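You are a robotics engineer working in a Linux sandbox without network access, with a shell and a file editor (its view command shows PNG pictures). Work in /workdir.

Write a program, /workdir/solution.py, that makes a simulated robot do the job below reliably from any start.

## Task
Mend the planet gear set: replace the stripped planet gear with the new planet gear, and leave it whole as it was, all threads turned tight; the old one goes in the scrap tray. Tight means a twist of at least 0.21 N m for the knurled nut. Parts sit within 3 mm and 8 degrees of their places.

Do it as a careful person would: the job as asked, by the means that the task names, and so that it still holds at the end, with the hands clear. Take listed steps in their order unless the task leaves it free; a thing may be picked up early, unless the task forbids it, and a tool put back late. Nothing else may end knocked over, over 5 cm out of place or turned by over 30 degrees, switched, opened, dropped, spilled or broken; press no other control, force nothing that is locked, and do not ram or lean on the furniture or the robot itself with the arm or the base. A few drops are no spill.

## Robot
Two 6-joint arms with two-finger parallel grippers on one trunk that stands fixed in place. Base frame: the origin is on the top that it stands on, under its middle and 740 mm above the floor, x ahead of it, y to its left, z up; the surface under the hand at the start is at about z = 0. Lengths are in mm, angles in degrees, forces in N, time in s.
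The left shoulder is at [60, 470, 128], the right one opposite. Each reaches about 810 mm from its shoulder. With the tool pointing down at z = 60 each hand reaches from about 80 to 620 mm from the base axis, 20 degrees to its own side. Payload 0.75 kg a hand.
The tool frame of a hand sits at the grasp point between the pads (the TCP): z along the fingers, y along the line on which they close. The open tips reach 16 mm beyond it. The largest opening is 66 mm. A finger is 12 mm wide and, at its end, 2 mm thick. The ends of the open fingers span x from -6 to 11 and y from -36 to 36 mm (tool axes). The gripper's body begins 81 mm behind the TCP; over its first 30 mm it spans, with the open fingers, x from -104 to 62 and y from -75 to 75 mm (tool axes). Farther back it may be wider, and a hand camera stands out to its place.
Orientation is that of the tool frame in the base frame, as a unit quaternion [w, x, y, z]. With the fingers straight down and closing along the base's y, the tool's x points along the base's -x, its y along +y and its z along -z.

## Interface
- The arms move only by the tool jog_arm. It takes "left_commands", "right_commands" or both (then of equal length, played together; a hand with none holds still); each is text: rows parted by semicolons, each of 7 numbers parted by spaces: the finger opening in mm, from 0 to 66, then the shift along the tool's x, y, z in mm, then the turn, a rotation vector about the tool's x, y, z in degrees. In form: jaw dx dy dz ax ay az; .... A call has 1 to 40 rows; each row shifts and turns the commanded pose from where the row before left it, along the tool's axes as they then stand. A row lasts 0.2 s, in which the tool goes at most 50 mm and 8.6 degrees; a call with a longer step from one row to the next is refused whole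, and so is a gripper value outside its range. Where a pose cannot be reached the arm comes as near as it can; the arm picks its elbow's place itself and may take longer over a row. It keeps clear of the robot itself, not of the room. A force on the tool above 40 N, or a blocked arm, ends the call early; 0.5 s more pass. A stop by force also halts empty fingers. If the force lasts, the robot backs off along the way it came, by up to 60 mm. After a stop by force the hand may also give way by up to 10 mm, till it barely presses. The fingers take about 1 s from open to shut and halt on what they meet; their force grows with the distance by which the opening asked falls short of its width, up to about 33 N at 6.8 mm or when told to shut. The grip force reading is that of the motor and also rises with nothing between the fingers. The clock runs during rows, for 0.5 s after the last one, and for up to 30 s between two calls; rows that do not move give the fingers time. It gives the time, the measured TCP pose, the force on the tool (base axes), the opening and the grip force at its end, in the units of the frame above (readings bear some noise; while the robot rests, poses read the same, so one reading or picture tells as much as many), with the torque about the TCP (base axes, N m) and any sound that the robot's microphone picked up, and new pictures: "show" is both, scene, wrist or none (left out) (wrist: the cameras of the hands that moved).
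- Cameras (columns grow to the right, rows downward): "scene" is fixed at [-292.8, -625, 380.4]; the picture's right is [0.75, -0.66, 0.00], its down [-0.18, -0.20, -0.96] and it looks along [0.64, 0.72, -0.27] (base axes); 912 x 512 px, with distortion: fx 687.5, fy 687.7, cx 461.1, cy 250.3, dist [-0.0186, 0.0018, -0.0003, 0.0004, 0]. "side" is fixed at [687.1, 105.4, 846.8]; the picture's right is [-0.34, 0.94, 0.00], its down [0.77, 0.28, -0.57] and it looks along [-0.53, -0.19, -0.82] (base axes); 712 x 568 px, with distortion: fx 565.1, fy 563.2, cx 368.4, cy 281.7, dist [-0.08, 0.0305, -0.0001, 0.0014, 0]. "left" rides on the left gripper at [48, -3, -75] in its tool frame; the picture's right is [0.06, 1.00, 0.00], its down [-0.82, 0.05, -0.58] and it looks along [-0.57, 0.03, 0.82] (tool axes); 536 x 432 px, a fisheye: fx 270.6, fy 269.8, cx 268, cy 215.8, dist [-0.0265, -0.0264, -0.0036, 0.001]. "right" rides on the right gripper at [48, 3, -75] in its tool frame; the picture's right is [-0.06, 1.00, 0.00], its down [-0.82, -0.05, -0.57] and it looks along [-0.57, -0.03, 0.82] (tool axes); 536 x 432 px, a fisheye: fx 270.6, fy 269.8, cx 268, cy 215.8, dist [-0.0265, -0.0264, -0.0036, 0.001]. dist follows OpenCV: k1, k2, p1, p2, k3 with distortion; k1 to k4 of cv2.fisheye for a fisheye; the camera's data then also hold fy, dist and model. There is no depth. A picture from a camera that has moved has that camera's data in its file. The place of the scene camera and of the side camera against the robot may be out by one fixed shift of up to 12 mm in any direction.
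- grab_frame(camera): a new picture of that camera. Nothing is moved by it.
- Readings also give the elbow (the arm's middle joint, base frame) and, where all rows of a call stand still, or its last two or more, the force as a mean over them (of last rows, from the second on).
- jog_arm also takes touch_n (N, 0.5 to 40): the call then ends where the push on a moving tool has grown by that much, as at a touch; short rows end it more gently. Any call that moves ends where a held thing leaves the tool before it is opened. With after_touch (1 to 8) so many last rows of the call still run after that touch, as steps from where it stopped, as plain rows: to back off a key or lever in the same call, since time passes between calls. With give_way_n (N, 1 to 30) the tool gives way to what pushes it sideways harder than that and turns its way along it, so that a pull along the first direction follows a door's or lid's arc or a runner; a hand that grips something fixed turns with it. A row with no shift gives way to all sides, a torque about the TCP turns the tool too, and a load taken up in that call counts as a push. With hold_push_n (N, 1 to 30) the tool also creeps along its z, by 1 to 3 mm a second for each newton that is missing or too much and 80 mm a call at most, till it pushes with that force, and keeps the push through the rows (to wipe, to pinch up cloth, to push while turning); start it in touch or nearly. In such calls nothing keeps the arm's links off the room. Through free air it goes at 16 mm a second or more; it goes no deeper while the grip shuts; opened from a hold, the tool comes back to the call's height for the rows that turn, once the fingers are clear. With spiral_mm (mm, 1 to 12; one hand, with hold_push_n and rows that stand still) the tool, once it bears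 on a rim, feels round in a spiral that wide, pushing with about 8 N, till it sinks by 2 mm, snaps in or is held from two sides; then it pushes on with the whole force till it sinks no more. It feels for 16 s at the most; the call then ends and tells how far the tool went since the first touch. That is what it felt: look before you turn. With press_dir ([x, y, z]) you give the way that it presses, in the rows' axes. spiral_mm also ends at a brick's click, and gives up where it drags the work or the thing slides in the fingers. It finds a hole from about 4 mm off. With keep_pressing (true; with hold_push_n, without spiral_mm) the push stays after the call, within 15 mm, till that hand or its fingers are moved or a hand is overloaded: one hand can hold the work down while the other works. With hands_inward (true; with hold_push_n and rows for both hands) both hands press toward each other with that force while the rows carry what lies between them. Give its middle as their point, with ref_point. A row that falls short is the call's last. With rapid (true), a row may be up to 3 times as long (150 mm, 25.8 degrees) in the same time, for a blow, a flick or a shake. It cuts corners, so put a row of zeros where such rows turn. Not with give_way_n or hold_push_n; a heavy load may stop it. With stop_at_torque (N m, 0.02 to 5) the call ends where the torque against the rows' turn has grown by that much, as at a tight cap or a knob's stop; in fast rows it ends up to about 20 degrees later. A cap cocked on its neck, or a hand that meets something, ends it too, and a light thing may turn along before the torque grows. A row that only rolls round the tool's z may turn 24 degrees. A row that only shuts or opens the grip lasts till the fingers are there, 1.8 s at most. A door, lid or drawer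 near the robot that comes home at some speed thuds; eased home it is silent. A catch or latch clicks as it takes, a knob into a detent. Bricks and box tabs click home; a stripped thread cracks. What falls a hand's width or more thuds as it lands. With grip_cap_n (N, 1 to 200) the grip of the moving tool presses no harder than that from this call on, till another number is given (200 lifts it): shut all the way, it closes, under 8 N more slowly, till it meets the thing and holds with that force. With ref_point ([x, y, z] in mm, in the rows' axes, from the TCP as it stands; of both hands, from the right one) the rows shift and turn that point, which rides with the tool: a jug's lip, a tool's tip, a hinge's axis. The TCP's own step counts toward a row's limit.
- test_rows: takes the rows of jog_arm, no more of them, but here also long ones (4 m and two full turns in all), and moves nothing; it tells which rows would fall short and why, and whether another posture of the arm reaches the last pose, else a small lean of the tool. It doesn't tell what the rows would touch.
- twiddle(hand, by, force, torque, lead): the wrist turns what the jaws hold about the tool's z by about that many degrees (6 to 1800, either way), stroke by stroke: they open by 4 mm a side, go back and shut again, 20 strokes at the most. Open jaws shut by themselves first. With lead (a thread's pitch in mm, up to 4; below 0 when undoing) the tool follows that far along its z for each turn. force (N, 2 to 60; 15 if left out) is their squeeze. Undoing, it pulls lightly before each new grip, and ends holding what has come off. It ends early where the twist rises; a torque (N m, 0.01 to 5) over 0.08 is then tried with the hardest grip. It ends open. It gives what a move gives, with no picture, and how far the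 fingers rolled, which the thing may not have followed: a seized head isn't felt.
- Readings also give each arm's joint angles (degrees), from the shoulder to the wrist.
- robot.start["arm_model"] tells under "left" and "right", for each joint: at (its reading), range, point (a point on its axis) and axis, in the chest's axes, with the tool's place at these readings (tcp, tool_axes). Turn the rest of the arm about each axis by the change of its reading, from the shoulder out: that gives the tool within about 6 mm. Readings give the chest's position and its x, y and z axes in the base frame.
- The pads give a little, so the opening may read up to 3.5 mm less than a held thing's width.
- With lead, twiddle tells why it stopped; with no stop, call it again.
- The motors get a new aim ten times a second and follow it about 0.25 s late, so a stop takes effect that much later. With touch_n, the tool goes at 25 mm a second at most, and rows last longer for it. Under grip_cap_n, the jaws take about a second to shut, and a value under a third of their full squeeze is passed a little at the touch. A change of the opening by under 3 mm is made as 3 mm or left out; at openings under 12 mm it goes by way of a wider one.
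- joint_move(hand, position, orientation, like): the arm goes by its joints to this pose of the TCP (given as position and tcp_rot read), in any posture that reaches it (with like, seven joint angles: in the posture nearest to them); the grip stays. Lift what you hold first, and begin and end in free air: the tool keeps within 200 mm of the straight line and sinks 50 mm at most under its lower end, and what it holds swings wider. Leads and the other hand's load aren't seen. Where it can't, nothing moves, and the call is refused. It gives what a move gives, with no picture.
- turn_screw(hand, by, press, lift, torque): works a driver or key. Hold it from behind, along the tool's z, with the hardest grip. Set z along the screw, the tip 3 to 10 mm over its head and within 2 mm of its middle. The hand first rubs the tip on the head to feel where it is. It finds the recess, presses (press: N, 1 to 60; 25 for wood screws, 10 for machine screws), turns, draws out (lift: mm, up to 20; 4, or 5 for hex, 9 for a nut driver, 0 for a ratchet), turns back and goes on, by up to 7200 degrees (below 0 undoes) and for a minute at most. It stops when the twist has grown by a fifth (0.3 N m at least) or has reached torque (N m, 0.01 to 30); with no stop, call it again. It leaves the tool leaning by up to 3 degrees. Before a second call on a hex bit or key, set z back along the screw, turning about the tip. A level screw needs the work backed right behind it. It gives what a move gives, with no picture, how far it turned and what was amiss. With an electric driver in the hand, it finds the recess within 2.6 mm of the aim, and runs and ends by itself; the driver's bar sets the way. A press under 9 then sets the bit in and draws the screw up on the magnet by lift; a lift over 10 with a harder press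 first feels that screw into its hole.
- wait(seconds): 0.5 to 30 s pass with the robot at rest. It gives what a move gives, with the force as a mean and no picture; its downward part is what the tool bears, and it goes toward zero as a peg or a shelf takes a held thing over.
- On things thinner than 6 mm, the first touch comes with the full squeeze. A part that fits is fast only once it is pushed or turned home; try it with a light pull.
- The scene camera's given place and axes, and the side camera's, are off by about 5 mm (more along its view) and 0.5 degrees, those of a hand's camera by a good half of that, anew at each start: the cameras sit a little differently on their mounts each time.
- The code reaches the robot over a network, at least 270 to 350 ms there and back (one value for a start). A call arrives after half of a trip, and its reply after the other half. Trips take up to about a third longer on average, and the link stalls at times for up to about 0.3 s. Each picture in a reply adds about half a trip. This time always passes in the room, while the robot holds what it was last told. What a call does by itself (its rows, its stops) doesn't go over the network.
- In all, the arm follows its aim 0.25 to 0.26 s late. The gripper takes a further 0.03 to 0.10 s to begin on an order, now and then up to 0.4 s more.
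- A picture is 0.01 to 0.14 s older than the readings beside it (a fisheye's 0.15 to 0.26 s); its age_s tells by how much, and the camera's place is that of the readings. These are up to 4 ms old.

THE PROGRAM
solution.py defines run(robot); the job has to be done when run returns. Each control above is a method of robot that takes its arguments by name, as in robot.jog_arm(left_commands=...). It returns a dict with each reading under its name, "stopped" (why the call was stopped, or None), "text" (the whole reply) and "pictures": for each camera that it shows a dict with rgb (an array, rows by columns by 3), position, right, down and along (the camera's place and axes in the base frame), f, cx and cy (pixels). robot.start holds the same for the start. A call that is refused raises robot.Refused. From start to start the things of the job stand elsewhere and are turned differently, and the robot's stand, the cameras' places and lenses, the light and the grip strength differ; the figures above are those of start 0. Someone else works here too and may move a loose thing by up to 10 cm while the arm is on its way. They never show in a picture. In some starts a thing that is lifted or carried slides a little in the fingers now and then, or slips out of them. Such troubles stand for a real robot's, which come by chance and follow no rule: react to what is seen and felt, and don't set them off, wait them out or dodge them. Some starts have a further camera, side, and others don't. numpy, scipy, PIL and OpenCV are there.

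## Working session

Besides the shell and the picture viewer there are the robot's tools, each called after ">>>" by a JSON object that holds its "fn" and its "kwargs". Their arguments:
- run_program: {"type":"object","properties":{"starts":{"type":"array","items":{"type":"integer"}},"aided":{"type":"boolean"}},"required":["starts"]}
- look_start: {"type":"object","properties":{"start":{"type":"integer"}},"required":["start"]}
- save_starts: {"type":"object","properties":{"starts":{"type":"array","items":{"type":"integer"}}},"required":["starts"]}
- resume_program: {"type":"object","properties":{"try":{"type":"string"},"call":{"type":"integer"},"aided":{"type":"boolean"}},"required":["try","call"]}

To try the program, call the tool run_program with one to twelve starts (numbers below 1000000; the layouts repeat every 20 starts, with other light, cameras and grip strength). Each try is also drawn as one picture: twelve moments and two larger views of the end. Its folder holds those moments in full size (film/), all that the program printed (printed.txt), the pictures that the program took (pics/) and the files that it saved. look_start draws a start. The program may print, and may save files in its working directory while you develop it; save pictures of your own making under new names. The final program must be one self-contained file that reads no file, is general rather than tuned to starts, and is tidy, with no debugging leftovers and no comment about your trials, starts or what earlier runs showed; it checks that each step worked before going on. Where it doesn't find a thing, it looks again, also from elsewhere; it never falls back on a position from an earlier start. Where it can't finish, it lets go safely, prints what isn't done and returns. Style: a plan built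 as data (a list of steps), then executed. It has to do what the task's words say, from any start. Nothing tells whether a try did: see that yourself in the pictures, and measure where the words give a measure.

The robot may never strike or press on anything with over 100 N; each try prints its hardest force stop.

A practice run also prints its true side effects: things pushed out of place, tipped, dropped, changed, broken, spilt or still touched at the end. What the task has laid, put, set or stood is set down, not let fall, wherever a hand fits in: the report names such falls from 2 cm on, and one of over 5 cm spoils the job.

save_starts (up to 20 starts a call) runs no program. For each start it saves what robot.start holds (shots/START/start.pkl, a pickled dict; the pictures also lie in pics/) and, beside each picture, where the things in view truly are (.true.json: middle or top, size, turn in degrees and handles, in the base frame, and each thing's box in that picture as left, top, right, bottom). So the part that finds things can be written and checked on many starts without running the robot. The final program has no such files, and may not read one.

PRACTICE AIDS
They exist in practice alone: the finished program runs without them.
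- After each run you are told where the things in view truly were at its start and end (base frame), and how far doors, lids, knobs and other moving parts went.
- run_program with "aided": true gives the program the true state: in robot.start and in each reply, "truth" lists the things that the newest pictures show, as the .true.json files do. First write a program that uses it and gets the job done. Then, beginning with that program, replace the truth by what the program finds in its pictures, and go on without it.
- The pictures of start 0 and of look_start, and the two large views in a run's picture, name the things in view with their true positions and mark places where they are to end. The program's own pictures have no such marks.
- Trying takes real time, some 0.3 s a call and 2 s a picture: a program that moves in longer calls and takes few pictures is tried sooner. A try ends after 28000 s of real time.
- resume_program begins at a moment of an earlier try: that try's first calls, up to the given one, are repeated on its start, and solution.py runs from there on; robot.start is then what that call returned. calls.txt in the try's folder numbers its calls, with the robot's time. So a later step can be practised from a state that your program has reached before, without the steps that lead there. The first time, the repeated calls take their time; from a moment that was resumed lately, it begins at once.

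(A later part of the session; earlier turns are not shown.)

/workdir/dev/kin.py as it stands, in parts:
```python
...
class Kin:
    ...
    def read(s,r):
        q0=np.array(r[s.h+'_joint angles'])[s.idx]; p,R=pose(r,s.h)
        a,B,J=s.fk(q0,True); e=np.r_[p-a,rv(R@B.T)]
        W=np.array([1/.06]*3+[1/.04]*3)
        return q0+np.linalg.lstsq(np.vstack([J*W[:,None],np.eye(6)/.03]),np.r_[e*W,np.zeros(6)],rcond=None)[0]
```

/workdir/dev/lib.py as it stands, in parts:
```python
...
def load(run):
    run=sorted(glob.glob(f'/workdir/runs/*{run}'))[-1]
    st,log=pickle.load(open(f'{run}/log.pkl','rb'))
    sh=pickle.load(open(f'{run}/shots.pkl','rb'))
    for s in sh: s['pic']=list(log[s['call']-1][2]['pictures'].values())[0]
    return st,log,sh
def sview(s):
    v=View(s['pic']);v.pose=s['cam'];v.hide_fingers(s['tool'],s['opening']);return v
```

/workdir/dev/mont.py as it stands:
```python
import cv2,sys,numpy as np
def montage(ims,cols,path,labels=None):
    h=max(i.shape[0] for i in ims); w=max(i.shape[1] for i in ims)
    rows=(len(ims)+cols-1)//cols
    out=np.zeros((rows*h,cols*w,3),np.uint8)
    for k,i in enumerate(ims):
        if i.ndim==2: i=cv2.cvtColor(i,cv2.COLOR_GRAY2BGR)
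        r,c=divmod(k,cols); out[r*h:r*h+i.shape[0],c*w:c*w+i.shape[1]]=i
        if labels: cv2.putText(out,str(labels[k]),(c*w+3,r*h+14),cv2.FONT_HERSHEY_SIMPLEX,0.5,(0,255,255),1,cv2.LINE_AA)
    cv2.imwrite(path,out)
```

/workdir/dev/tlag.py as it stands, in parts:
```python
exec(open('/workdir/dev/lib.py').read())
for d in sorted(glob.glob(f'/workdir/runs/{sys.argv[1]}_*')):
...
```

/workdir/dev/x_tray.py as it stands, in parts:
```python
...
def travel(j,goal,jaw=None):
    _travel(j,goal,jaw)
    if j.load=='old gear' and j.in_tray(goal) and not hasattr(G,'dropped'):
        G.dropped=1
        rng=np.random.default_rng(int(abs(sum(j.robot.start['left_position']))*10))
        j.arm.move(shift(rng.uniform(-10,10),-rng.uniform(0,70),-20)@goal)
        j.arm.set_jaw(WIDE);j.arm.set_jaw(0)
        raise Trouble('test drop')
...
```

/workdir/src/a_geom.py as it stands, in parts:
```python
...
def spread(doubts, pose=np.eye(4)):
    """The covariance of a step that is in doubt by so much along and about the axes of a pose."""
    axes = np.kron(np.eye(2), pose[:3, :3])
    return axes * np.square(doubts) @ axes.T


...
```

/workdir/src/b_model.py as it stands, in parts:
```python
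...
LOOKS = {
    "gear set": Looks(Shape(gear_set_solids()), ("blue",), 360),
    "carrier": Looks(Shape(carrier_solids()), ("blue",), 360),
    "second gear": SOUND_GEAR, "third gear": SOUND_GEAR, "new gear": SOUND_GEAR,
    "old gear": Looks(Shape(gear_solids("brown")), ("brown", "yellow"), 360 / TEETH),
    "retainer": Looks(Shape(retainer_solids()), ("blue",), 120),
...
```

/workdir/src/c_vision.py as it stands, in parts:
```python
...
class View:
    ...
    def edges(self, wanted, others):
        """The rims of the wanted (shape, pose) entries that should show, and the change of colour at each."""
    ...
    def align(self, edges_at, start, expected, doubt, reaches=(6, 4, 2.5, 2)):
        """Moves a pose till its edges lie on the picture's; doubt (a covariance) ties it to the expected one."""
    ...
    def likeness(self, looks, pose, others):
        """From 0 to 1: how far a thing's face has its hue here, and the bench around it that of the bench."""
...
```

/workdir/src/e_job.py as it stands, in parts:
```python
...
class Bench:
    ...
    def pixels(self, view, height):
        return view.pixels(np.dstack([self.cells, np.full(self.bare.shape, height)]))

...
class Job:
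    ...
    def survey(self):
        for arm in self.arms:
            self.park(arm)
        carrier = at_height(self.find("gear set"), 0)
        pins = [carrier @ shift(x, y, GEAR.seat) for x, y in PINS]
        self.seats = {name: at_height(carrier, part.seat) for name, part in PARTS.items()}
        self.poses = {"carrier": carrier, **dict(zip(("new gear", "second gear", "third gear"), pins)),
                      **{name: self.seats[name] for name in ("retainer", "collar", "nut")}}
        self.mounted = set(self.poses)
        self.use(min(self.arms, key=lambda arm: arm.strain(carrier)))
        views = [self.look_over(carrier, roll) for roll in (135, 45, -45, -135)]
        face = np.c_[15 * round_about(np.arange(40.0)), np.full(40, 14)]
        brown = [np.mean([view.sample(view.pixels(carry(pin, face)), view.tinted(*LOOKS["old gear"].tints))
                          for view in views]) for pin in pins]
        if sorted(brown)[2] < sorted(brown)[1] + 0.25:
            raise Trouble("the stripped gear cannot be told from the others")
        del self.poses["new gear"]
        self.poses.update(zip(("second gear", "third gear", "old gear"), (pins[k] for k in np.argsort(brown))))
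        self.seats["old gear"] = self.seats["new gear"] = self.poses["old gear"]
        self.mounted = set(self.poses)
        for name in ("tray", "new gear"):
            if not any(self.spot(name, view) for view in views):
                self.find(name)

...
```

>>> {"fn": "run_program", "kwargs": {"starts": [86,91,95,100,101,103,104,106,109,112,116,119], "aided": true}}

```text
start 86: the program ran to its end; ended at 758 s after 366 calls; force stops 0; side effects: none; picture: runs/025_start86/film.png
truly, at the start (base frame, mm): planet gear middle [184.0, 20.0, 53.0], turned -90.0 degrees; planet gear middle [133.0, 49.0, 53.0], turned -90.0 degrees; planet gear middle [258.0, -247.0, 7.0], turned 96.0 degrees; gear retainer middle [159.0, 20.0, 67.0], turned -90.0 degrees; brass collar middle [150.0, 20.0, 78.0], turned -90.0 degrees; knurled nut middle [150.0, 20.0, 89.0], turned -90.0 degrees; stripped planet gear middle [133.0, -9.0, 53.0], turned -90.0 degrees; scrap scrap tray top [130.0, 250.0, 4.0], turned -90.0 degrees; leaflet middle [353.0, 97.0, 133.0], turned -82.0 degrees; planet carrier middle [150.0, 20.0, 55.0], turned -90.0 degrees; scrap tray middle [130.0, 250.0, 18.0], turned -90.0 degrees
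truly, at the end (base frame, mm): planet gear middle [184.0, 19.0, 53.0], turned -91.0 degrees; planet gear middle [134.0, 49.0, 53.0], turned -91.0 degrees; planet gear middle [133.0, -9.0, 53.0], turned 140.0 degrees; gear retainer middle [158.0, 20.0, 67.0], turned -92.0 degrees; brass collar middle [150.0, 20.0, 78.0], turned -7.0 degrees; knurled nut middle [150.0, 20.0, 89.0], turned 117.0 degrees; stripped planet gear middle [131.0, 249.0, 11.0], turned -148.0 degrees; scrap scrap tray top [130.0, 250.0, 4.0], turned -90.0 degrees; scrap tray middle [130.0, 250.0, 18.0], turned -90.0 degrees; leaflet middle [353.0, 97.0, 133.0], turned -82.0 degrees; planet carrier middle [150.0, 20.0, 55.0], turned -91.0 degrees
The gear set is mended.

start 91: the program ran to its end; ended at 746 s after 350 calls; force stops 0; side effects: none; picture: runs/025_start91/film.png
truly, at the start (base frame, mm): planet gear middle [184.0, 20.0, 53.0], turned -90.0 degrees; planet gear middle [133.0, 49.0, 53.0], turned -90.0 degrees; planet gear middle [248.0, -127.0, 7.0], turned -76.0 degrees; gear retainer middle [159.0, 20.0, 67.0], turned -90.0 degrees; brass collar middle [150.0, 20.0, 78.0], turned -90.0 degrees; knurled nut middle [150.0, 20.0, 89.0], turned -90.0 degrees; stripped planet gear middle [133.0, -9.0, 53.0], turned -90.0 degrees; scrap scrap tray top [130.0, 250.0, 4.0], turned -90.0 degrees; leaflet middle [398.0, -101.0, 133.0], turned -92.0 degrees; planet carrier middle [150.0, 20.0, 55.0], turned -90.0 degrees; scrap tray middle [130.0, 250.0, 18.0], turned -90.0 degrees
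truly, at the end (base frame, mm): planet gear middle [184.0, 19.0, 53.0], turned -91.0 degrees; planet gear middle [134.0, 49.0, 53.0], turned -91.0 degrees; planet gear middle [132.0, -9.0, 53.0], turned -107.0 degrees; gear retainer middle [159.0, 19.0, 67.0], turned -91.0 degrees; brass collar middle [150.0, 20.0, 78.0], turned -100.0 degrees; knurled nut middle [150.0, 20.0, 89.0], turned 102.0 degrees; stripped planet gear middle [131.0, 249.0, 11.0], turned -150.0 degrees; scrap scrap tray top [130.0, 250.0, 4.0], turned -90.0 degrees; scrap tray middle [130.0, 250.0, 18.0], turned -90.0 degrees; leaflet middle [398.0, -101.0, 133.0], turned -92.0 degrees; planet carrier middle [150.0, 20.0, 55.0], turned -91.0 degrees
The gear set is mended.

start 95: the program ran to its end; ended at 696 s after 349 calls; force stops 0; side effects: none; picture: runs/025_start95/film.png
truly, at the start (base frame, mm): planet gear middle [184.0, -30.0, 53.0], turned -90.0 degrees; planet gear middle [133.0, -1.0, 53.0], turned -90.0 degrees; planet gear middle [123.0, -190.0, 7.0], turned 145.0 degrees; gear retainer middle [158.0, -30.0, 67.0], turned -90.0 degrees; brass collar middle [150.0, -30.0, 78.0], turned -90.0 degrees; knurled nut middle [150.0, -30.0, 89.0], turned -90.0 degrees; stripped planet gear middle [133.0, -59.0, 53.0], turned -90.0 degrees; scrap scrap tray top [130.0, 200.0, 4.0], turned -90.0 degrees; leaflet middle [424.0, -90.0, 133.0], turned -103.0 degrees; planet carrier middle [150.0, -30.0, 55.0], turned -90.0 degrees; scrap tray middle [130.0, 200.0, 18.0], turned -90.0 degrees
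truly, at the end (base frame, mm): planet gear middle [184.0, -31.0, 53.0], turned -91.0 degrees; planet gear middle [134.0, -1.0, 53.0], turned -91.0 degrees; planet gear middle [132.0, -59.0, 53.0], turned 158.0 degrees; gear retainer middle [159.0, -30.0, 67.0], turned -92.0 degrees; brass collar middle [150.0, -30.0, 78.0], turned -94.0 degrees; knurled nut middle [150.0, -30.0, 89.0], turned 88.0 degrees; stripped planet gear middle [133.0, 197.0, 11.0], turned 170.0 degrees; scrap scrap tray top [130.0, 200.0, 4.0], turned -90.0 degrees; scrap tray middle [130.0, 200.0, 18.0], turned -90.0 degrees; leaflet middle [424.0, -90.0, 133.0], turned -103.0 degrees; planet carrier middle [150.0, -30.0, 55.0], turned -91.0 degrees
The gear set is mended.

start 100: the program ran to its end; ended at 728 s after 358 calls; force stops 0; side effects: none; picture: runs/025_start100/film.png
truly, at the start (base frame, mm): planet gear middle [334.0, -80.0, 53.0], turned -90.0 degrees; planet gear middle [283.0, -51.0, 53.0], turned -90.0 degrees; planet gear middle [134.0, -170.0, 7.0], turned 123.0 degrees; gear retainer middle [308.0, -80.0, 67.0], turned -90.0 degrees; brass collar middle [300.0, -80.0, 78.0], turned -90.0 degrees; knurled nut middle [300.0, -80.0, 89.0], turned -90.0 degrees; stripped planet gear middle [283.0, -110.0, 53.0], turned -90.0 degrees; scrap scrap tray top [280.0, 150.0, 4.0], turned -90.0 degrees; planet carrier middle [300.0, -80.0, 55.0], turned -90.0 degrees; scrap tray middle [280.0, 150.0, 18.0], turned -90.0 degrees; leaflet middle [590.0, 0.0, 133.0], turned -82.0 degrees
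truly, at the end (base frame, mm): planet gear middle [334.0, -81.0, 53.0], turned -91.0 degrees; planet gear middle [283.0, -51.0, 53.0], turned -91.0 degrees; planet gear middle [282.0, -109.0, 53.0], turned 137.0 degrees; gear retainer middle [309.0, -81.0, 67.0], turned -92.0 degrees; brass collar middle [300.0, -80.0, 78.0], turned -95.0 degrees; knurled nut middle [300.0, -80.0, 89.0], turned 69.0 degrees; stripped planet gear middle [281.0, 146.0, 11.0], turned -75.0 degrees; scrap scrap tray top [280.0, 150.0, 4.0], turned -90.0 degrees; scrap tray middle [280.0, 150.0, 18.0], turned -90.0 degrees; planet carrier middle [300.0, -80.0, 55.0], turned -91.0 degrees
The gear set is mended.

start 101: the program ran to its end; ended at 706 s after 361 calls; force stops 0; side effects: none; picture: runs/025_start101/film.png
truly, at the start (base frame, mm): planet gear middle [334.0, -80.0, 53.0], turned -90.0 degrees; planet gear middle [283.0, -51.0, 53.0], turned -90.0 degrees; planet gear middle [118.0, -125.0, 7.0], turned 105.0 degrees; gear retainer middle [308.0, -80.0, 67.0], turned -90.0 degrees; brass collar middle [300.0, -80.0, 78.0], turned -90.0 degrees; knurled nut middle [300.0, -80.0, 89.0], turned -90.0 degrees; stripped planet gear middle [283.0, -110.0, 53.0], turned -90.0 degrees; scrap scrap tray top [280.0, 150.0, 4.0], turned -90.0 degrees; planet carrier middle [300.0, -80.0, 55.0], turned -90.0 degrees; leaflet middle [479.0, -208.0, 133.0], turned -92.0 degrees; scrap tray middle [280.0, 150.0, 18.0], turned -90.0 degrees
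truly, at the end (base frame, mm): planet gear middle [334.0, -81.0, 53.0], turned -91.0 degrees; planet gear middle [283.0, -51.0, 53.0], turned -91.0 degrees; planet gear middle [283.0, -109.0, 53.0], turned 119.0 degrees; gear retainer middle [309.0, -80.0, 67.0], turned -92.0 degrees; brass collar middle [300.0, -80.0, 78.0], turned -93.0 degrees; knurled nut middle [300.0, -80.0, 89.0], turned 53.0 degrees; stripped planet gear middle [283.0, 148.0, 11.0], turned -45.0 degrees; scrap scrap tray top [280.0, 150.0, 4.0], turned -90.0 degrees; scrap tray middle [280.0, 150.0, 18.0], turned -90.0 degrees; leaflet middle [479.0, -208.0, 133.0], turned -92.0 degrees; planet carrier middle [300.0, -80.0, 55.0], turned -91.0 degrees
The gear set is mended.

start 103: the program ran to its end; ended at 333 s after 167 calls; force stops 0; side effects: none; picture: runs/025_start103/film.png
truly, at the start (base frame, mm): planet gear middle [184.0, -30.0, 53.0], turned -90.0 degrees; planet gear middle [133.0, -1.0, 53.0], turned -90.0 degrees; planet gear middle [255.0, -15.0, 7.0], turned 180.0 degrees; gear retainer middle [158.0, -30.0, 67.0], turned -90.0 degrees; brass collar middle [150.0, -30.0, 78.0], turned -90.0 degrees; knurled nut middle [150.0, -30.0, 89.0], turned -90.0 degrees; stripped planet gear middle [133.0, -59.0, 53.0], turned -90.0 degrees; scrap scrap tray top [130.0, 200.0, 4.0], turned -90.0 degrees; leaflet middle [447.0, 52.0, 133.0], turned -80.0 degrees; planet carrier middle [150.0, -30.0, 55.0], turned -90.0 degrees; scrap tray middle [130.0, 200.0, 18.0], turned -90.0 degrees
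truly, at the end (base frame, mm): planet gear middle [184.0, -30.0, 53.0], turned -90.0 degrees; planet gear middle [133.0, -1.0, 53.0], turned -90.0 degrees; planet gear middle [255.0, -15.0, 7.0], turned 180.0 degrees; gear retainer middle [248.0, -192.0, 7.0], turned -90.0 degrees; brass collar middle [259.0, -98.0, 5.0], turned -107.0 degrees; knurled nut middle [150.0, -145.0, 6.0], turned -72.0 degrees; stripped planet gear middle [133.0, -60.0, 53.0], turned -90.0 degrees; scrap scrap tray top [130.0, 200.0, 4.0], turned -90.0 degrees; scrap tray middle [130.0, 200.0, 18.0], turned -90.0 degrees; leaflet middle [447.0, 52.0, 133.0], turned -80.0 degrees; planet carrier middle [150.0, -30.0, 55.0], turned -90.0 degrees
Trouble when trying to put the stripped gear in the scrap tray: a place is out of the arm's reach
Trouble when trying to put the stripped gear in the scrap tray: a place is out of the arm's reach
Trouble when trying to put the stripped gear in the scrap tray: a place is out of the arm's reach
Trouble when trying to put the stripped gear in the scrap tray: a place is out of the arm's reach
Trouble when trying to put the stripped gear in the scrap tray: a place is out of the arm's reach
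Not done: put the stripped gear in the scrap tray; put the new gear on its pin; put the retainer back; put the collar back; screw the nut on; turn the nut tight; take the hands clear.

start 104: the program ran to its end; ended at 743 s after 385 calls; force stops 0; side effects: none; picture: runs/025_start104/film.png
truly, at the start (base frame, mm): planet gear middle [384.0, -30.0, 53.0], turned -90.0 degrees; planet gear middle [333.0, -1.0, 53.0], turned -90.0 degrees; planet gear middle [356.0, -227.0, 7.0], turned 71.0 degrees; gear retainer middle [358.0, -30.0, 67.0], turned -90.0 degrees; brass collar middle [350.0, -30.0, 78.0], turned -90.0 degrees; knurled nut middle [350.0, -30.0, 89.0], turned -90.0 degrees; stripped planet gear middle [333.0, -60.0, 53.0], turned -90.0 degrees; scrap scrap tray top [330.0, 200.0, 4.0], turned -90.0 degrees; planet carrier middle [350.0, -30.0, 55.0], turned -90.0 degrees; scrap tray middle [330.0, 200.0, 18.0], turned -90.0 degrees; leaflet middle [586.0, -61.0, 133.0], turned -93.0 degrees
truly, at the end (base frame, mm): planet gear middle [384.0, -31.0, 53.0], turned -91.0 degrees; planet gear middle [333.0, -1.0, 53.0], turned -91.0 degrees; planet gear middle [333.0, -59.0, 53.0], turned 97.0 degrees; gear retainer middle [359.0, -30.0, 67.0], turned -91.0 degrees; brass collar middle [350.0, -30.0, 78.0], turned -90.0 degrees; knurled nut middle [350.0, -30.0, 89.0], turned 65.0 degrees; stripped planet gear middle [329.0, 200.0, 11.0], turned -21.0 degrees; scrap scrap tray top [330.0, 200.0, 4.0], turned -90.0 degrees; scrap tray middle [330.0, 200.0, 18.0], turned -90.0 degrees; planet carrier middle [350.0, -30.0, 55.0], turned -91.0 degrees; leaflet middle [586.0, -61.0, 133.0], turned -93.0 degrees
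Trouble when trying to put the new gear on its pin: stopped in row 7 (right hand): the held thing left the tool; the commanded pose is now the measured one
The gear set is mended.

start 106: the program ran to its end; ended at 705 s after 343 calls; force stops 0; side effects: none; picture: runs/025_start106/film.png
truly, at the start (base frame, mm): planet gear middle [184.0, 20.0, 53.0], turned -90.0 degrees; planet gear middle [133.0, 49.0, 53.0], turned -90.0 degrees; planet gear middle [258.0, -247.0, 7.0], turned 96.0 degrees; gear retainer middle [159.0, 20.0, 67.0], turned -90.0 degrees; brass collar middle [150.0, 20.0, 78.0], turned -90.0 degrees; knurled nut middle [150.0, 20.0, 89.0], turned -90.0 degrees; stripped planet gear middle [133.0, -9.0, 53.0], turned -90.0 degrees; scrap scrap tray top [130.0, 250.0, 4.0], turned -90.0 degrees; leaflet middle [353.0, 97.0, 133.0], turned -82.0 degrees; planet carrier middle [150.0, 20.0, 55.0], turned -90.0 degrees; scrap tray middle [130.0, 250.0, 18.0], turned -90.0 degrees
truly, at the end (base frame, mm): planet gear middle [184.0, 19.0, 53.0], turned -91.0 degrees; planet gear middle [134.0, 49.0, 53.0], turned -91.0 degrees; planet gear middle [133.0, -9.0, 53.0], turned 139.0 degrees; gear retainer middle [159.0, 20.0, 67.0], turned -92.0 degrees; brass collar middle [150.0, 20.0, 78.0], turned -94.0 degrees; knurled nut middle [150.0, 20.0, 89.0], turned 71.0 degrees; stripped planet gear middle [132.0, 249.0, 11.0], turned -180.0 degrees; scrap scrap tray top [130.0, 250.0, 4.0], turned -90.0 degrees; scrap tray middle [130.0, 250.0, 18.0], turned -90.0 degrees; leaflet middle [353.0, 97.0, 133.0], turned -82.0 degrees; planet carrier middle [150.0, 20.0, 55.0], turned -91.0 degrees
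The gear set is mended.

start 109: the program ran to its end; ended at 709 s after 345 calls; force stops 0; side effects: none; picture: runs/025_start109/film.png
truly, at the start (base frame, mm): planet gear middle [184.0, 20.0, 53.0], turned -90.0 degrees; planet gear middle [133.0, 49.0, 53.0], turned -90.0 degrees; planet gear middle [214.0, -192.0, 7.0], turned -90.0 degrees; gear retainer middle [159.0, 20.0, 67.0], turned -90.0 degrees; brass collar middle [150.0, 20.0, 78.0], turned -90.0 degrees; knurled nut middle [150.0, 20.0, 89.0], turned -90.0 degrees; stripped planet gear middle [133.0, -9.0, 53.0], turned -90.0 degrees; scrap scrap tray top [130.0, 250.0, 4.0], turned -90.0 degrees; leaflet middle [394.0, 15.0, 133.0], turned -83.0 degrees; planet carrier middle [150.0, 20.0, 55.0], turned -90.0 degrees; scrap tray middle [130.0, 250.0, 18.0], turned -90.0 degrees
truly, at the end (base frame, mm): planet gear middle [184.0, 19.0, 53.0], turned -91.0 degrees; planet gear middle [134.0, 49.0, 53.0], turned -91.0 degrees; planet gear middle [133.0, -9.0, 53.0], turned -60.0 degrees; gear retainer middle [159.0, 19.0, 67.0], turned -92.0 degrees; brass collar middle [150.0, 20.0, 78.0], turned -96.0 degrees; knurled nut middle [150.0, 20.0, 89.0], turned 65.0 degrees; stripped planet gear middle [129.0, 249.0, 11.0], turned 164.0 degrees; scrap scrap tray top [130.0, 250.0, 4.0], turned -90.0 degrees; scrap tray middle [130.0, 250.0, 18.0], turned -90.0 degrees; planet carrier middle [150.0, 20.0, 55.0], turned -91.0 degrees; leaflet middle [394.0, 15.0, 133.0], turned -83.0 degrees
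The gear set is mended.

start 112: the program ran to its end; ended at 548 s after 568 calls; force stops 0; side effects: none; picture: runs/025_start112/film.png
truly, at the start (base frame, mm): planet gear middle [284.0, -130.0, 53.0], turned -90.0 degrees; planet gear middle [233.0, -101.0, 53.0], turned -90.0 degrees; planet gear middle [377.0, -55.0, 7.0], turned -69.0 degrees; gear retainer middle [258.0, -130.0, 67.0], turned -90.0 degrees; brass collar middle [250.0, -130.0, 78.0], turned -90.0 degrees; knurled nut middle [250.0, -130.0, 89.0], turned -90.0 degrees; stripped planet gear middle [233.0, -159.0, 53.0], turned -90.0 degrees; scrap scrap tray top [230.0, 100.0, 4.0], turned -90.0 degrees; planet carrier middle [250.0, -130.0, 55.0], turned -90.0 degrees; leaflet middle [554.0, -80.0, 133.0], turned -83.0 degrees; scrap tray middle [230.0, 100.0, 18.0], turned -90.0 degrees
truly, at the end (base frame, mm): planet gear middle [284.0, -130.0, 53.0], turned -90.0 degrees; planet gear middle [233.0, -101.0, 53.0], turned -90.0 degrees; planet gear middle [377.0, -55.0, 7.0], turned -69.0 degrees; gear retainer middle [398.0, -198.0, 7.0], turned -89.0 degrees; brass collar middle [138.0, -131.0, 5.0], turned -90.0 degrees; knurled nut middle [250.0, -245.0, 6.0], turned -36.0 degrees; stripped planet gear middle [231.0, 97.0, 11.0], turned -21.0 degrees; scrap scrap tray top [230.0, 100.0, 4.0], turned -90.0 degrees; planet carrier middle [250.0, -130.0, 55.0], turned -90.0 degrees; scrap tray middle [230.0, 100.0, 18.0], turned -90.0 degrees; leaflet middle [554.0, -80.0, 133.0], turned -83.0 degrees
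Trouble when trying to put the new gear on its pin: the hand has no room at the new gear
Trouble when trying to put the new gear on its pin: the hand has no room at the new gear
Trouble when trying to put the new gear on its pin: the hand has no room at the new gear
Trouble when trying to put the new gear on its pin: the hand has no room at the new gear
Trouble when trying to put the new gear on its pin: the hand has no room at the new gear
Not done: put the new gear on its pin; put the retainer back; put the collar back; screw the nut on; turn the nut tight; take the hands clear.

start 116: the program ran to its end; ended at 740 s after 351 calls; force stops 0; side effects: none; picture: runs/025_start116/film.png
truly, at the start (base frame, mm): planet gear middle [234.0, 20.0, 53.0], turned -90.0 degrees; planet gear middle [183.0, 49.0, 53.0], turned -90.0 degrees; planet gear middle [227.0, 129.0, 7.0], turned 64.0 degrees; gear retainer middle [208.0, 20.0, 67.0], turned -90.0 degrees; brass collar middle [200.0, 20.0, 78.0], turned -90.0 degrees; knurled nut middle [200.0, 20.0, 89.0], turned -90.0 degrees; stripped planet gear middle [183.0, -9.0, 53.0], turned -90.0 degrees; scrap scrap tray top [180.0, 250.0, 4.0], turned -90.0 degrees; scrap tray middle [180.0, 250.0, 18.0], turned -90.0 degrees; planet carrier middle [200.0, 20.0, 55.0], turned -90.0 degrees; leaflet middle [451.0, -34.0, 133.0], turned -90.0 degrees
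truly, at the end (base frame, mm): planet gear middle [234.0, 19.0, 53.0], turned -91.0 degrees; planet gear middle [183.0, 49.0, 53.0], turned -91.0 degrees; planet gear middle [183.0, -9.0, 53.0], turned -162.0 degrees; gear retainer middle [209.0, 20.0, 67.0], turned -92.0 degrees; brass collar middle [200.0, 20.0, 78.0], turned -110.0 degrees; knurled nut middle [200.0, 20.0, 89.0], turned 98.0 degrees; stripped planet gear middle [181.0, 249.0, 11.0], turned -148.0 degrees; scrap scrap tray top [180.0, 250.0, 4.0], turned -90.0 degrees; scrap tray middle [180.0, 250.0, 18.0], turned -90.0 degrees; planet carrier middle [200.0, 20.0, 55.0], turned -91.0 degrees; leaflet middle [451.0, -34.0, 133.0], turned -90.0 degrees
The gear set is mended.

start 119: the program ran to its end; ended at 13 s after 5 calls; force stops 0; side effects: none; picture: runs/025_start119/film.png
truly, at the start (base frame, mm): planet gear middle [184.0, -80.0, 53.0], turned -90.0 degrees; planet gear middle [133.0, -51.0, 53.0], turned -90.0 degrees; planet gear middle [277.0, -253.0, 7.0], turned 21.0 degrees; gear retainer middle [158.0, -80.0, 67.0], turned -90.0 degrees; brass collar middle [150.0, -80.0, 78.0], turned -90.0 degrees; knurled nut middle [150.0, -80.0, 89.0], turned -90.0 degrees; stripped planet gear middle [133.0, -109.0, 53.0], turned -90.0 degrees; scrap scrap tray top [130.0, 150.0, 4.0], turned -90.0 degrees; leaflet middle [443.0, -140.0, 133.0], turned -85.0 degrees
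truly, at the end (base frame, mm): planet gear middle [184.0, -80.0, 53.0], turned -90.0 degrees; planet gear middle [133.0, -51.0, 53.0], turned -90.0 degrees; planet gear middle [277.0, -253.0, 7.0], turned 21.0 degrees; gear retainer middle [158.0, -80.0, 67.0], turned -90.0 degrees; brass collar middle [150.0, -80.0, 78.0], turned -90.0 degrees; knurled nut middle [150.0, -80.0, 89.0], turned -90.0 degrees; stripped planet gear middle [133.0, -109.0, 53.0], turned -90.0 degrees; scrap scrap tray top [130.0, 150.0, 4.0], turned -90.0 degrees; scrap tray middle [130.0, 150.0, 18.0], turned -90.0 degrees; planet carrier middle [150.0, -80.0, 55.0], turned -90.0 degrees; leaflet middle [443.0, -140.0, 133.0], turned -85.0 degrees
Traceback (most recent call last):
  File "solution.py", line 1569, in run
    try: _run(r)
         ~~~~^^^
  File "solution.py", line 1493, in run
    if not succeeds(job, step, REMEDIES):
           ~~~~~~~~^^^^^^^^^^^^^^^^^^^^^
  File "solution.py", line 1481, in succeeds
    step.action(job, *step.things)
    ~~~~~~~~~~~^^^^^^^^^^^^^^^^^^^
  File "solution.py", line 1536, in f
    try: r=old(self,*a,**k)
           ~~~^^^^^^^^^^^^^
  File "solution.py", line 1375, in survey
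    carrier = at_height(self.find("gear set"), 0)
                        ~~~~~~~~~^^^^^^^^^^^^
  File "solution.py", line 1536, in f
    try: r=old(self,*a,**k)
           ~~~^^^^^^^^^^^^^
  File "solution.py", line 1006, in find
    if over_pin and self.height_on_pin(name, view) or self.spot(name, view, refuted):
                                                      ~~~~~~~~~^^^^^^^^^^^^^^^^^^^^^
  File "solution.py", line 1541, in f
    if after: after(self,r,*a,**k)
              ~~~~~^^^^^^^^^^^^^^^
  File "solution.py", line 1552, in <lambda>
    hook(Job,'spot',lambda j,r,n,v,*a:say('spot',n,r,*([rel(j.poses[n]),round(yaw_of(j.poses[n])),round(tilt_of(j.poses[n]))] if r else []),tr(n)))
                                                                                                                                            ~~^^^
  File "solution.py", line 1524, in tr
    return ' '.join(f"T{np.array(t['centre'])-G.c} y{t['yaw']:.0f} t{t['tilt']} f{t['foot_top_z'][0]:.0f}" for t in T)
           ~~~~~~~~^^^^^^^^^^^^^^^^^^^^^^^^^^^^^^^^^^^^^^^^^^^^^^^^^^^^^^^^^^^^^^^^^^^^^^^^^^^^^^^^^^^^^^^^^^^^^^^^^^^
  File "solution.py", line 1524, in <genexpr>
    return ' '.join(f"T{np.array(t['centre'])-G.c} y{t['yaw']:.0f} t{t['tilt']} f{t['foot_top_z'][0]:.0f}" for t in T)
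                        ~~~~~~~~~~~~~~~~~~~~~^~~~
TypeError: unsupported operand type(s) for -: 'float' and 'NoneType'
```

```bash
cd /workdir && grep -A9 -m1 "> scrap" runs/025_start103/trace.txt | cut -c1-250; echo;  grep -B3 -A5 -m1 "> put_on" runs/025_start112/trace.txt | cut -c1-420; grep "##" runs/025_start112/trace.txt | sed 's/^[0-9]* *//; s/[0-9]*\.[0-9]*//g' | sort | uniq -c | sort -rn | cut -c1-300 | head -5
```

```text
143 > scrap old gear t=292
143  > pick_up old gear t=292
144   move r[ 94.4 -273.8 249.8] y0 t0.2 o65.8 g0 F[ 1. 0. -6.] q0.03 miss [-0.6 -0. -0.2] 
145   move l[ -2.9 16.1 220. ] y-81 t0.1 o66.0 g0 F[-3. 17. -7.] q0.03 miss [-0.7 1.3 0. ] 
146   look [-14.2 5.4 -2.3 -0.1 0.1 -0.3] 0.81 783
147   TROUBLE pick_up a place is out of the arm's reach l[-17.2 21.6 217.7] y-82 t0.1 o66.0 g0 F[-3. 17. -7.] q0.03 T[-17. -30. 53.] y-90 t0 f46
147  TROUBLE scrap a place is out of the arm's reach l[-17.2 21.6 217.7] y-82 t0.1 o66.0 g0 F[-3. 17. -7.] q0.03 T[-17. -30. 53.] y-90 t0 f46
147 > unload t=302
147 > release t=302
149  jaw 66 l[-17. 21.6 218.4] y-82 t0.1 o66.0 g0 F[ 1. -8. 4.] q0.01 T[-17. -30. 53.] y-90 t0 f46

189  move l[-18.1 227.3 55.1] y-31 t0.3 o56.9 g0 F[ 1. 0. -6.] q0.02 miss [ 0.3 0.1 -0.3] 
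190  look [0. 0. 0. 0. 0. 0.] 0.00 0
190  spot old gear True [-20. 227.5 4.1] 73 0 T[-19. 227. 11.] y-21 t0 f4
190 > put_on new gear t=381
190  > pick_up new gear t=381
191   move l[-17.9 227.5 60.5] y-31 t0.4 o56.9 g0 F[-0. 1. -5.] q0.01 miss [0.1 0.2 0.3] 
192   move l[-13.5 432.1 249.6] y-0 t0.3 o66.0 g0 F[ 0. -0. -5.] q0.04 miss [ 0.1 0.2 -0.4] 
193   ## test_rows ["right hand would fall short: row 5 (row 5: the arm would meet the robot's body; short by 122.0 mm and 16.0 degrees; no clear posture reaches the last pose from here; it does with the tool turned by [12.0, 7.0, 4.0] degrees about the base axes)"]
194   ## test_rows ["right hand would fall short: row 5 (row 5: the arm would meet the robot's body; short by 119.0 mm and 16.0 degrees; no clear posture reaches the last pose from here; it does with the tool turned by [24.0, 15.0, 9.0] degrees about the base axes)"]
    335 ## test_rows ["right hand would fall short: row 5 (row 5: the arm would meet the robot's body; short by  mm and  degrees; no clear posture reaches the last pose from here)"]
     15 ## test_rows ['right hand would fall short: row 5 (row 5: joint 6 at its end (1 is at the shoulder); short by  mm and  degrees; no clear posture reaches the last pose from here)']
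     10 ## test_rows ["right hand would fall short: row 5 (row 5: the arm would meet the robot's body; short by  mm and  degrees; no clear posture reaches the last pose from here; it does with the tool turned by [, , ] degrees about the base axes)"]
```

```bash
cd /workdir && grep "spot new gear\|spot gear set" runs/025_start112/trace.txt | cut -c1-200; python - <<'E'
exec(open('/workdir/dev/lib.py').read())
st,log,sh=load('025_start112')
p=sh[-1]['poses']['new gear'];print(p[:3,3],sh[-1]['poses']['carrier'][:3,3])
ims=[]
for s in sh[:5]:
    v=sview(s);im=v.rgb[:,:,::-1].astype(np.uint8).copy();cv2.circle(im,tuple(v.pixels(p[:3,3]+(0,0,14)).astype(int)),22,(255,0,255),1);ims.append(im)
    others=[(LOOKS[n].shape,q) for n,q in sh[-1]['poses'].items() if n in('carrier','second gear','third gear')]
    f=v.align(lambda q:v.edges([(LOOKS['new gear'].shape,q)],others),p,p,spread((10, 10, 1.5, 0.7, 0.7, 10)), (4, 2.5, 2))
    print(s['call'],f.support,f.count,v.likeness(LOOKS['new gear'],p,others))
montage(ims,3,'/tmp/a.png')
st,log,sh=load('025_start103');print(sh[-1]['poses']['carrier'][:3,3],log[145][2]['left_position'] if 'left_position' in log[145][2] else log[144][2]['left_position'],sh[-1]['tool'][:3,3])
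E
```

```text
5  spot gear set True [ 243.7 -131.8 -2.3] 0 0 T[ 0. 0. 55.] y-90 t0 f14
15  spot new gear True [-288.7 106.4 0.1] -4 0 T[127. 75. 7.] y-69 t0 f0
[-45.07 -25.47   0.08] [ 243.66 -131.85    0.  ]
7 0.2037037037037037 22 0.274934725848564
9 0.5961538461538461 31 0.8214285714285714
11 0.0 0 0.0
13 0.0 0 0.0
15 0.0 0 0.0
[134.94 -26.22   0.  ] [132.0, -10.1, 220.0] [117.76  -4.66 217.72]
```

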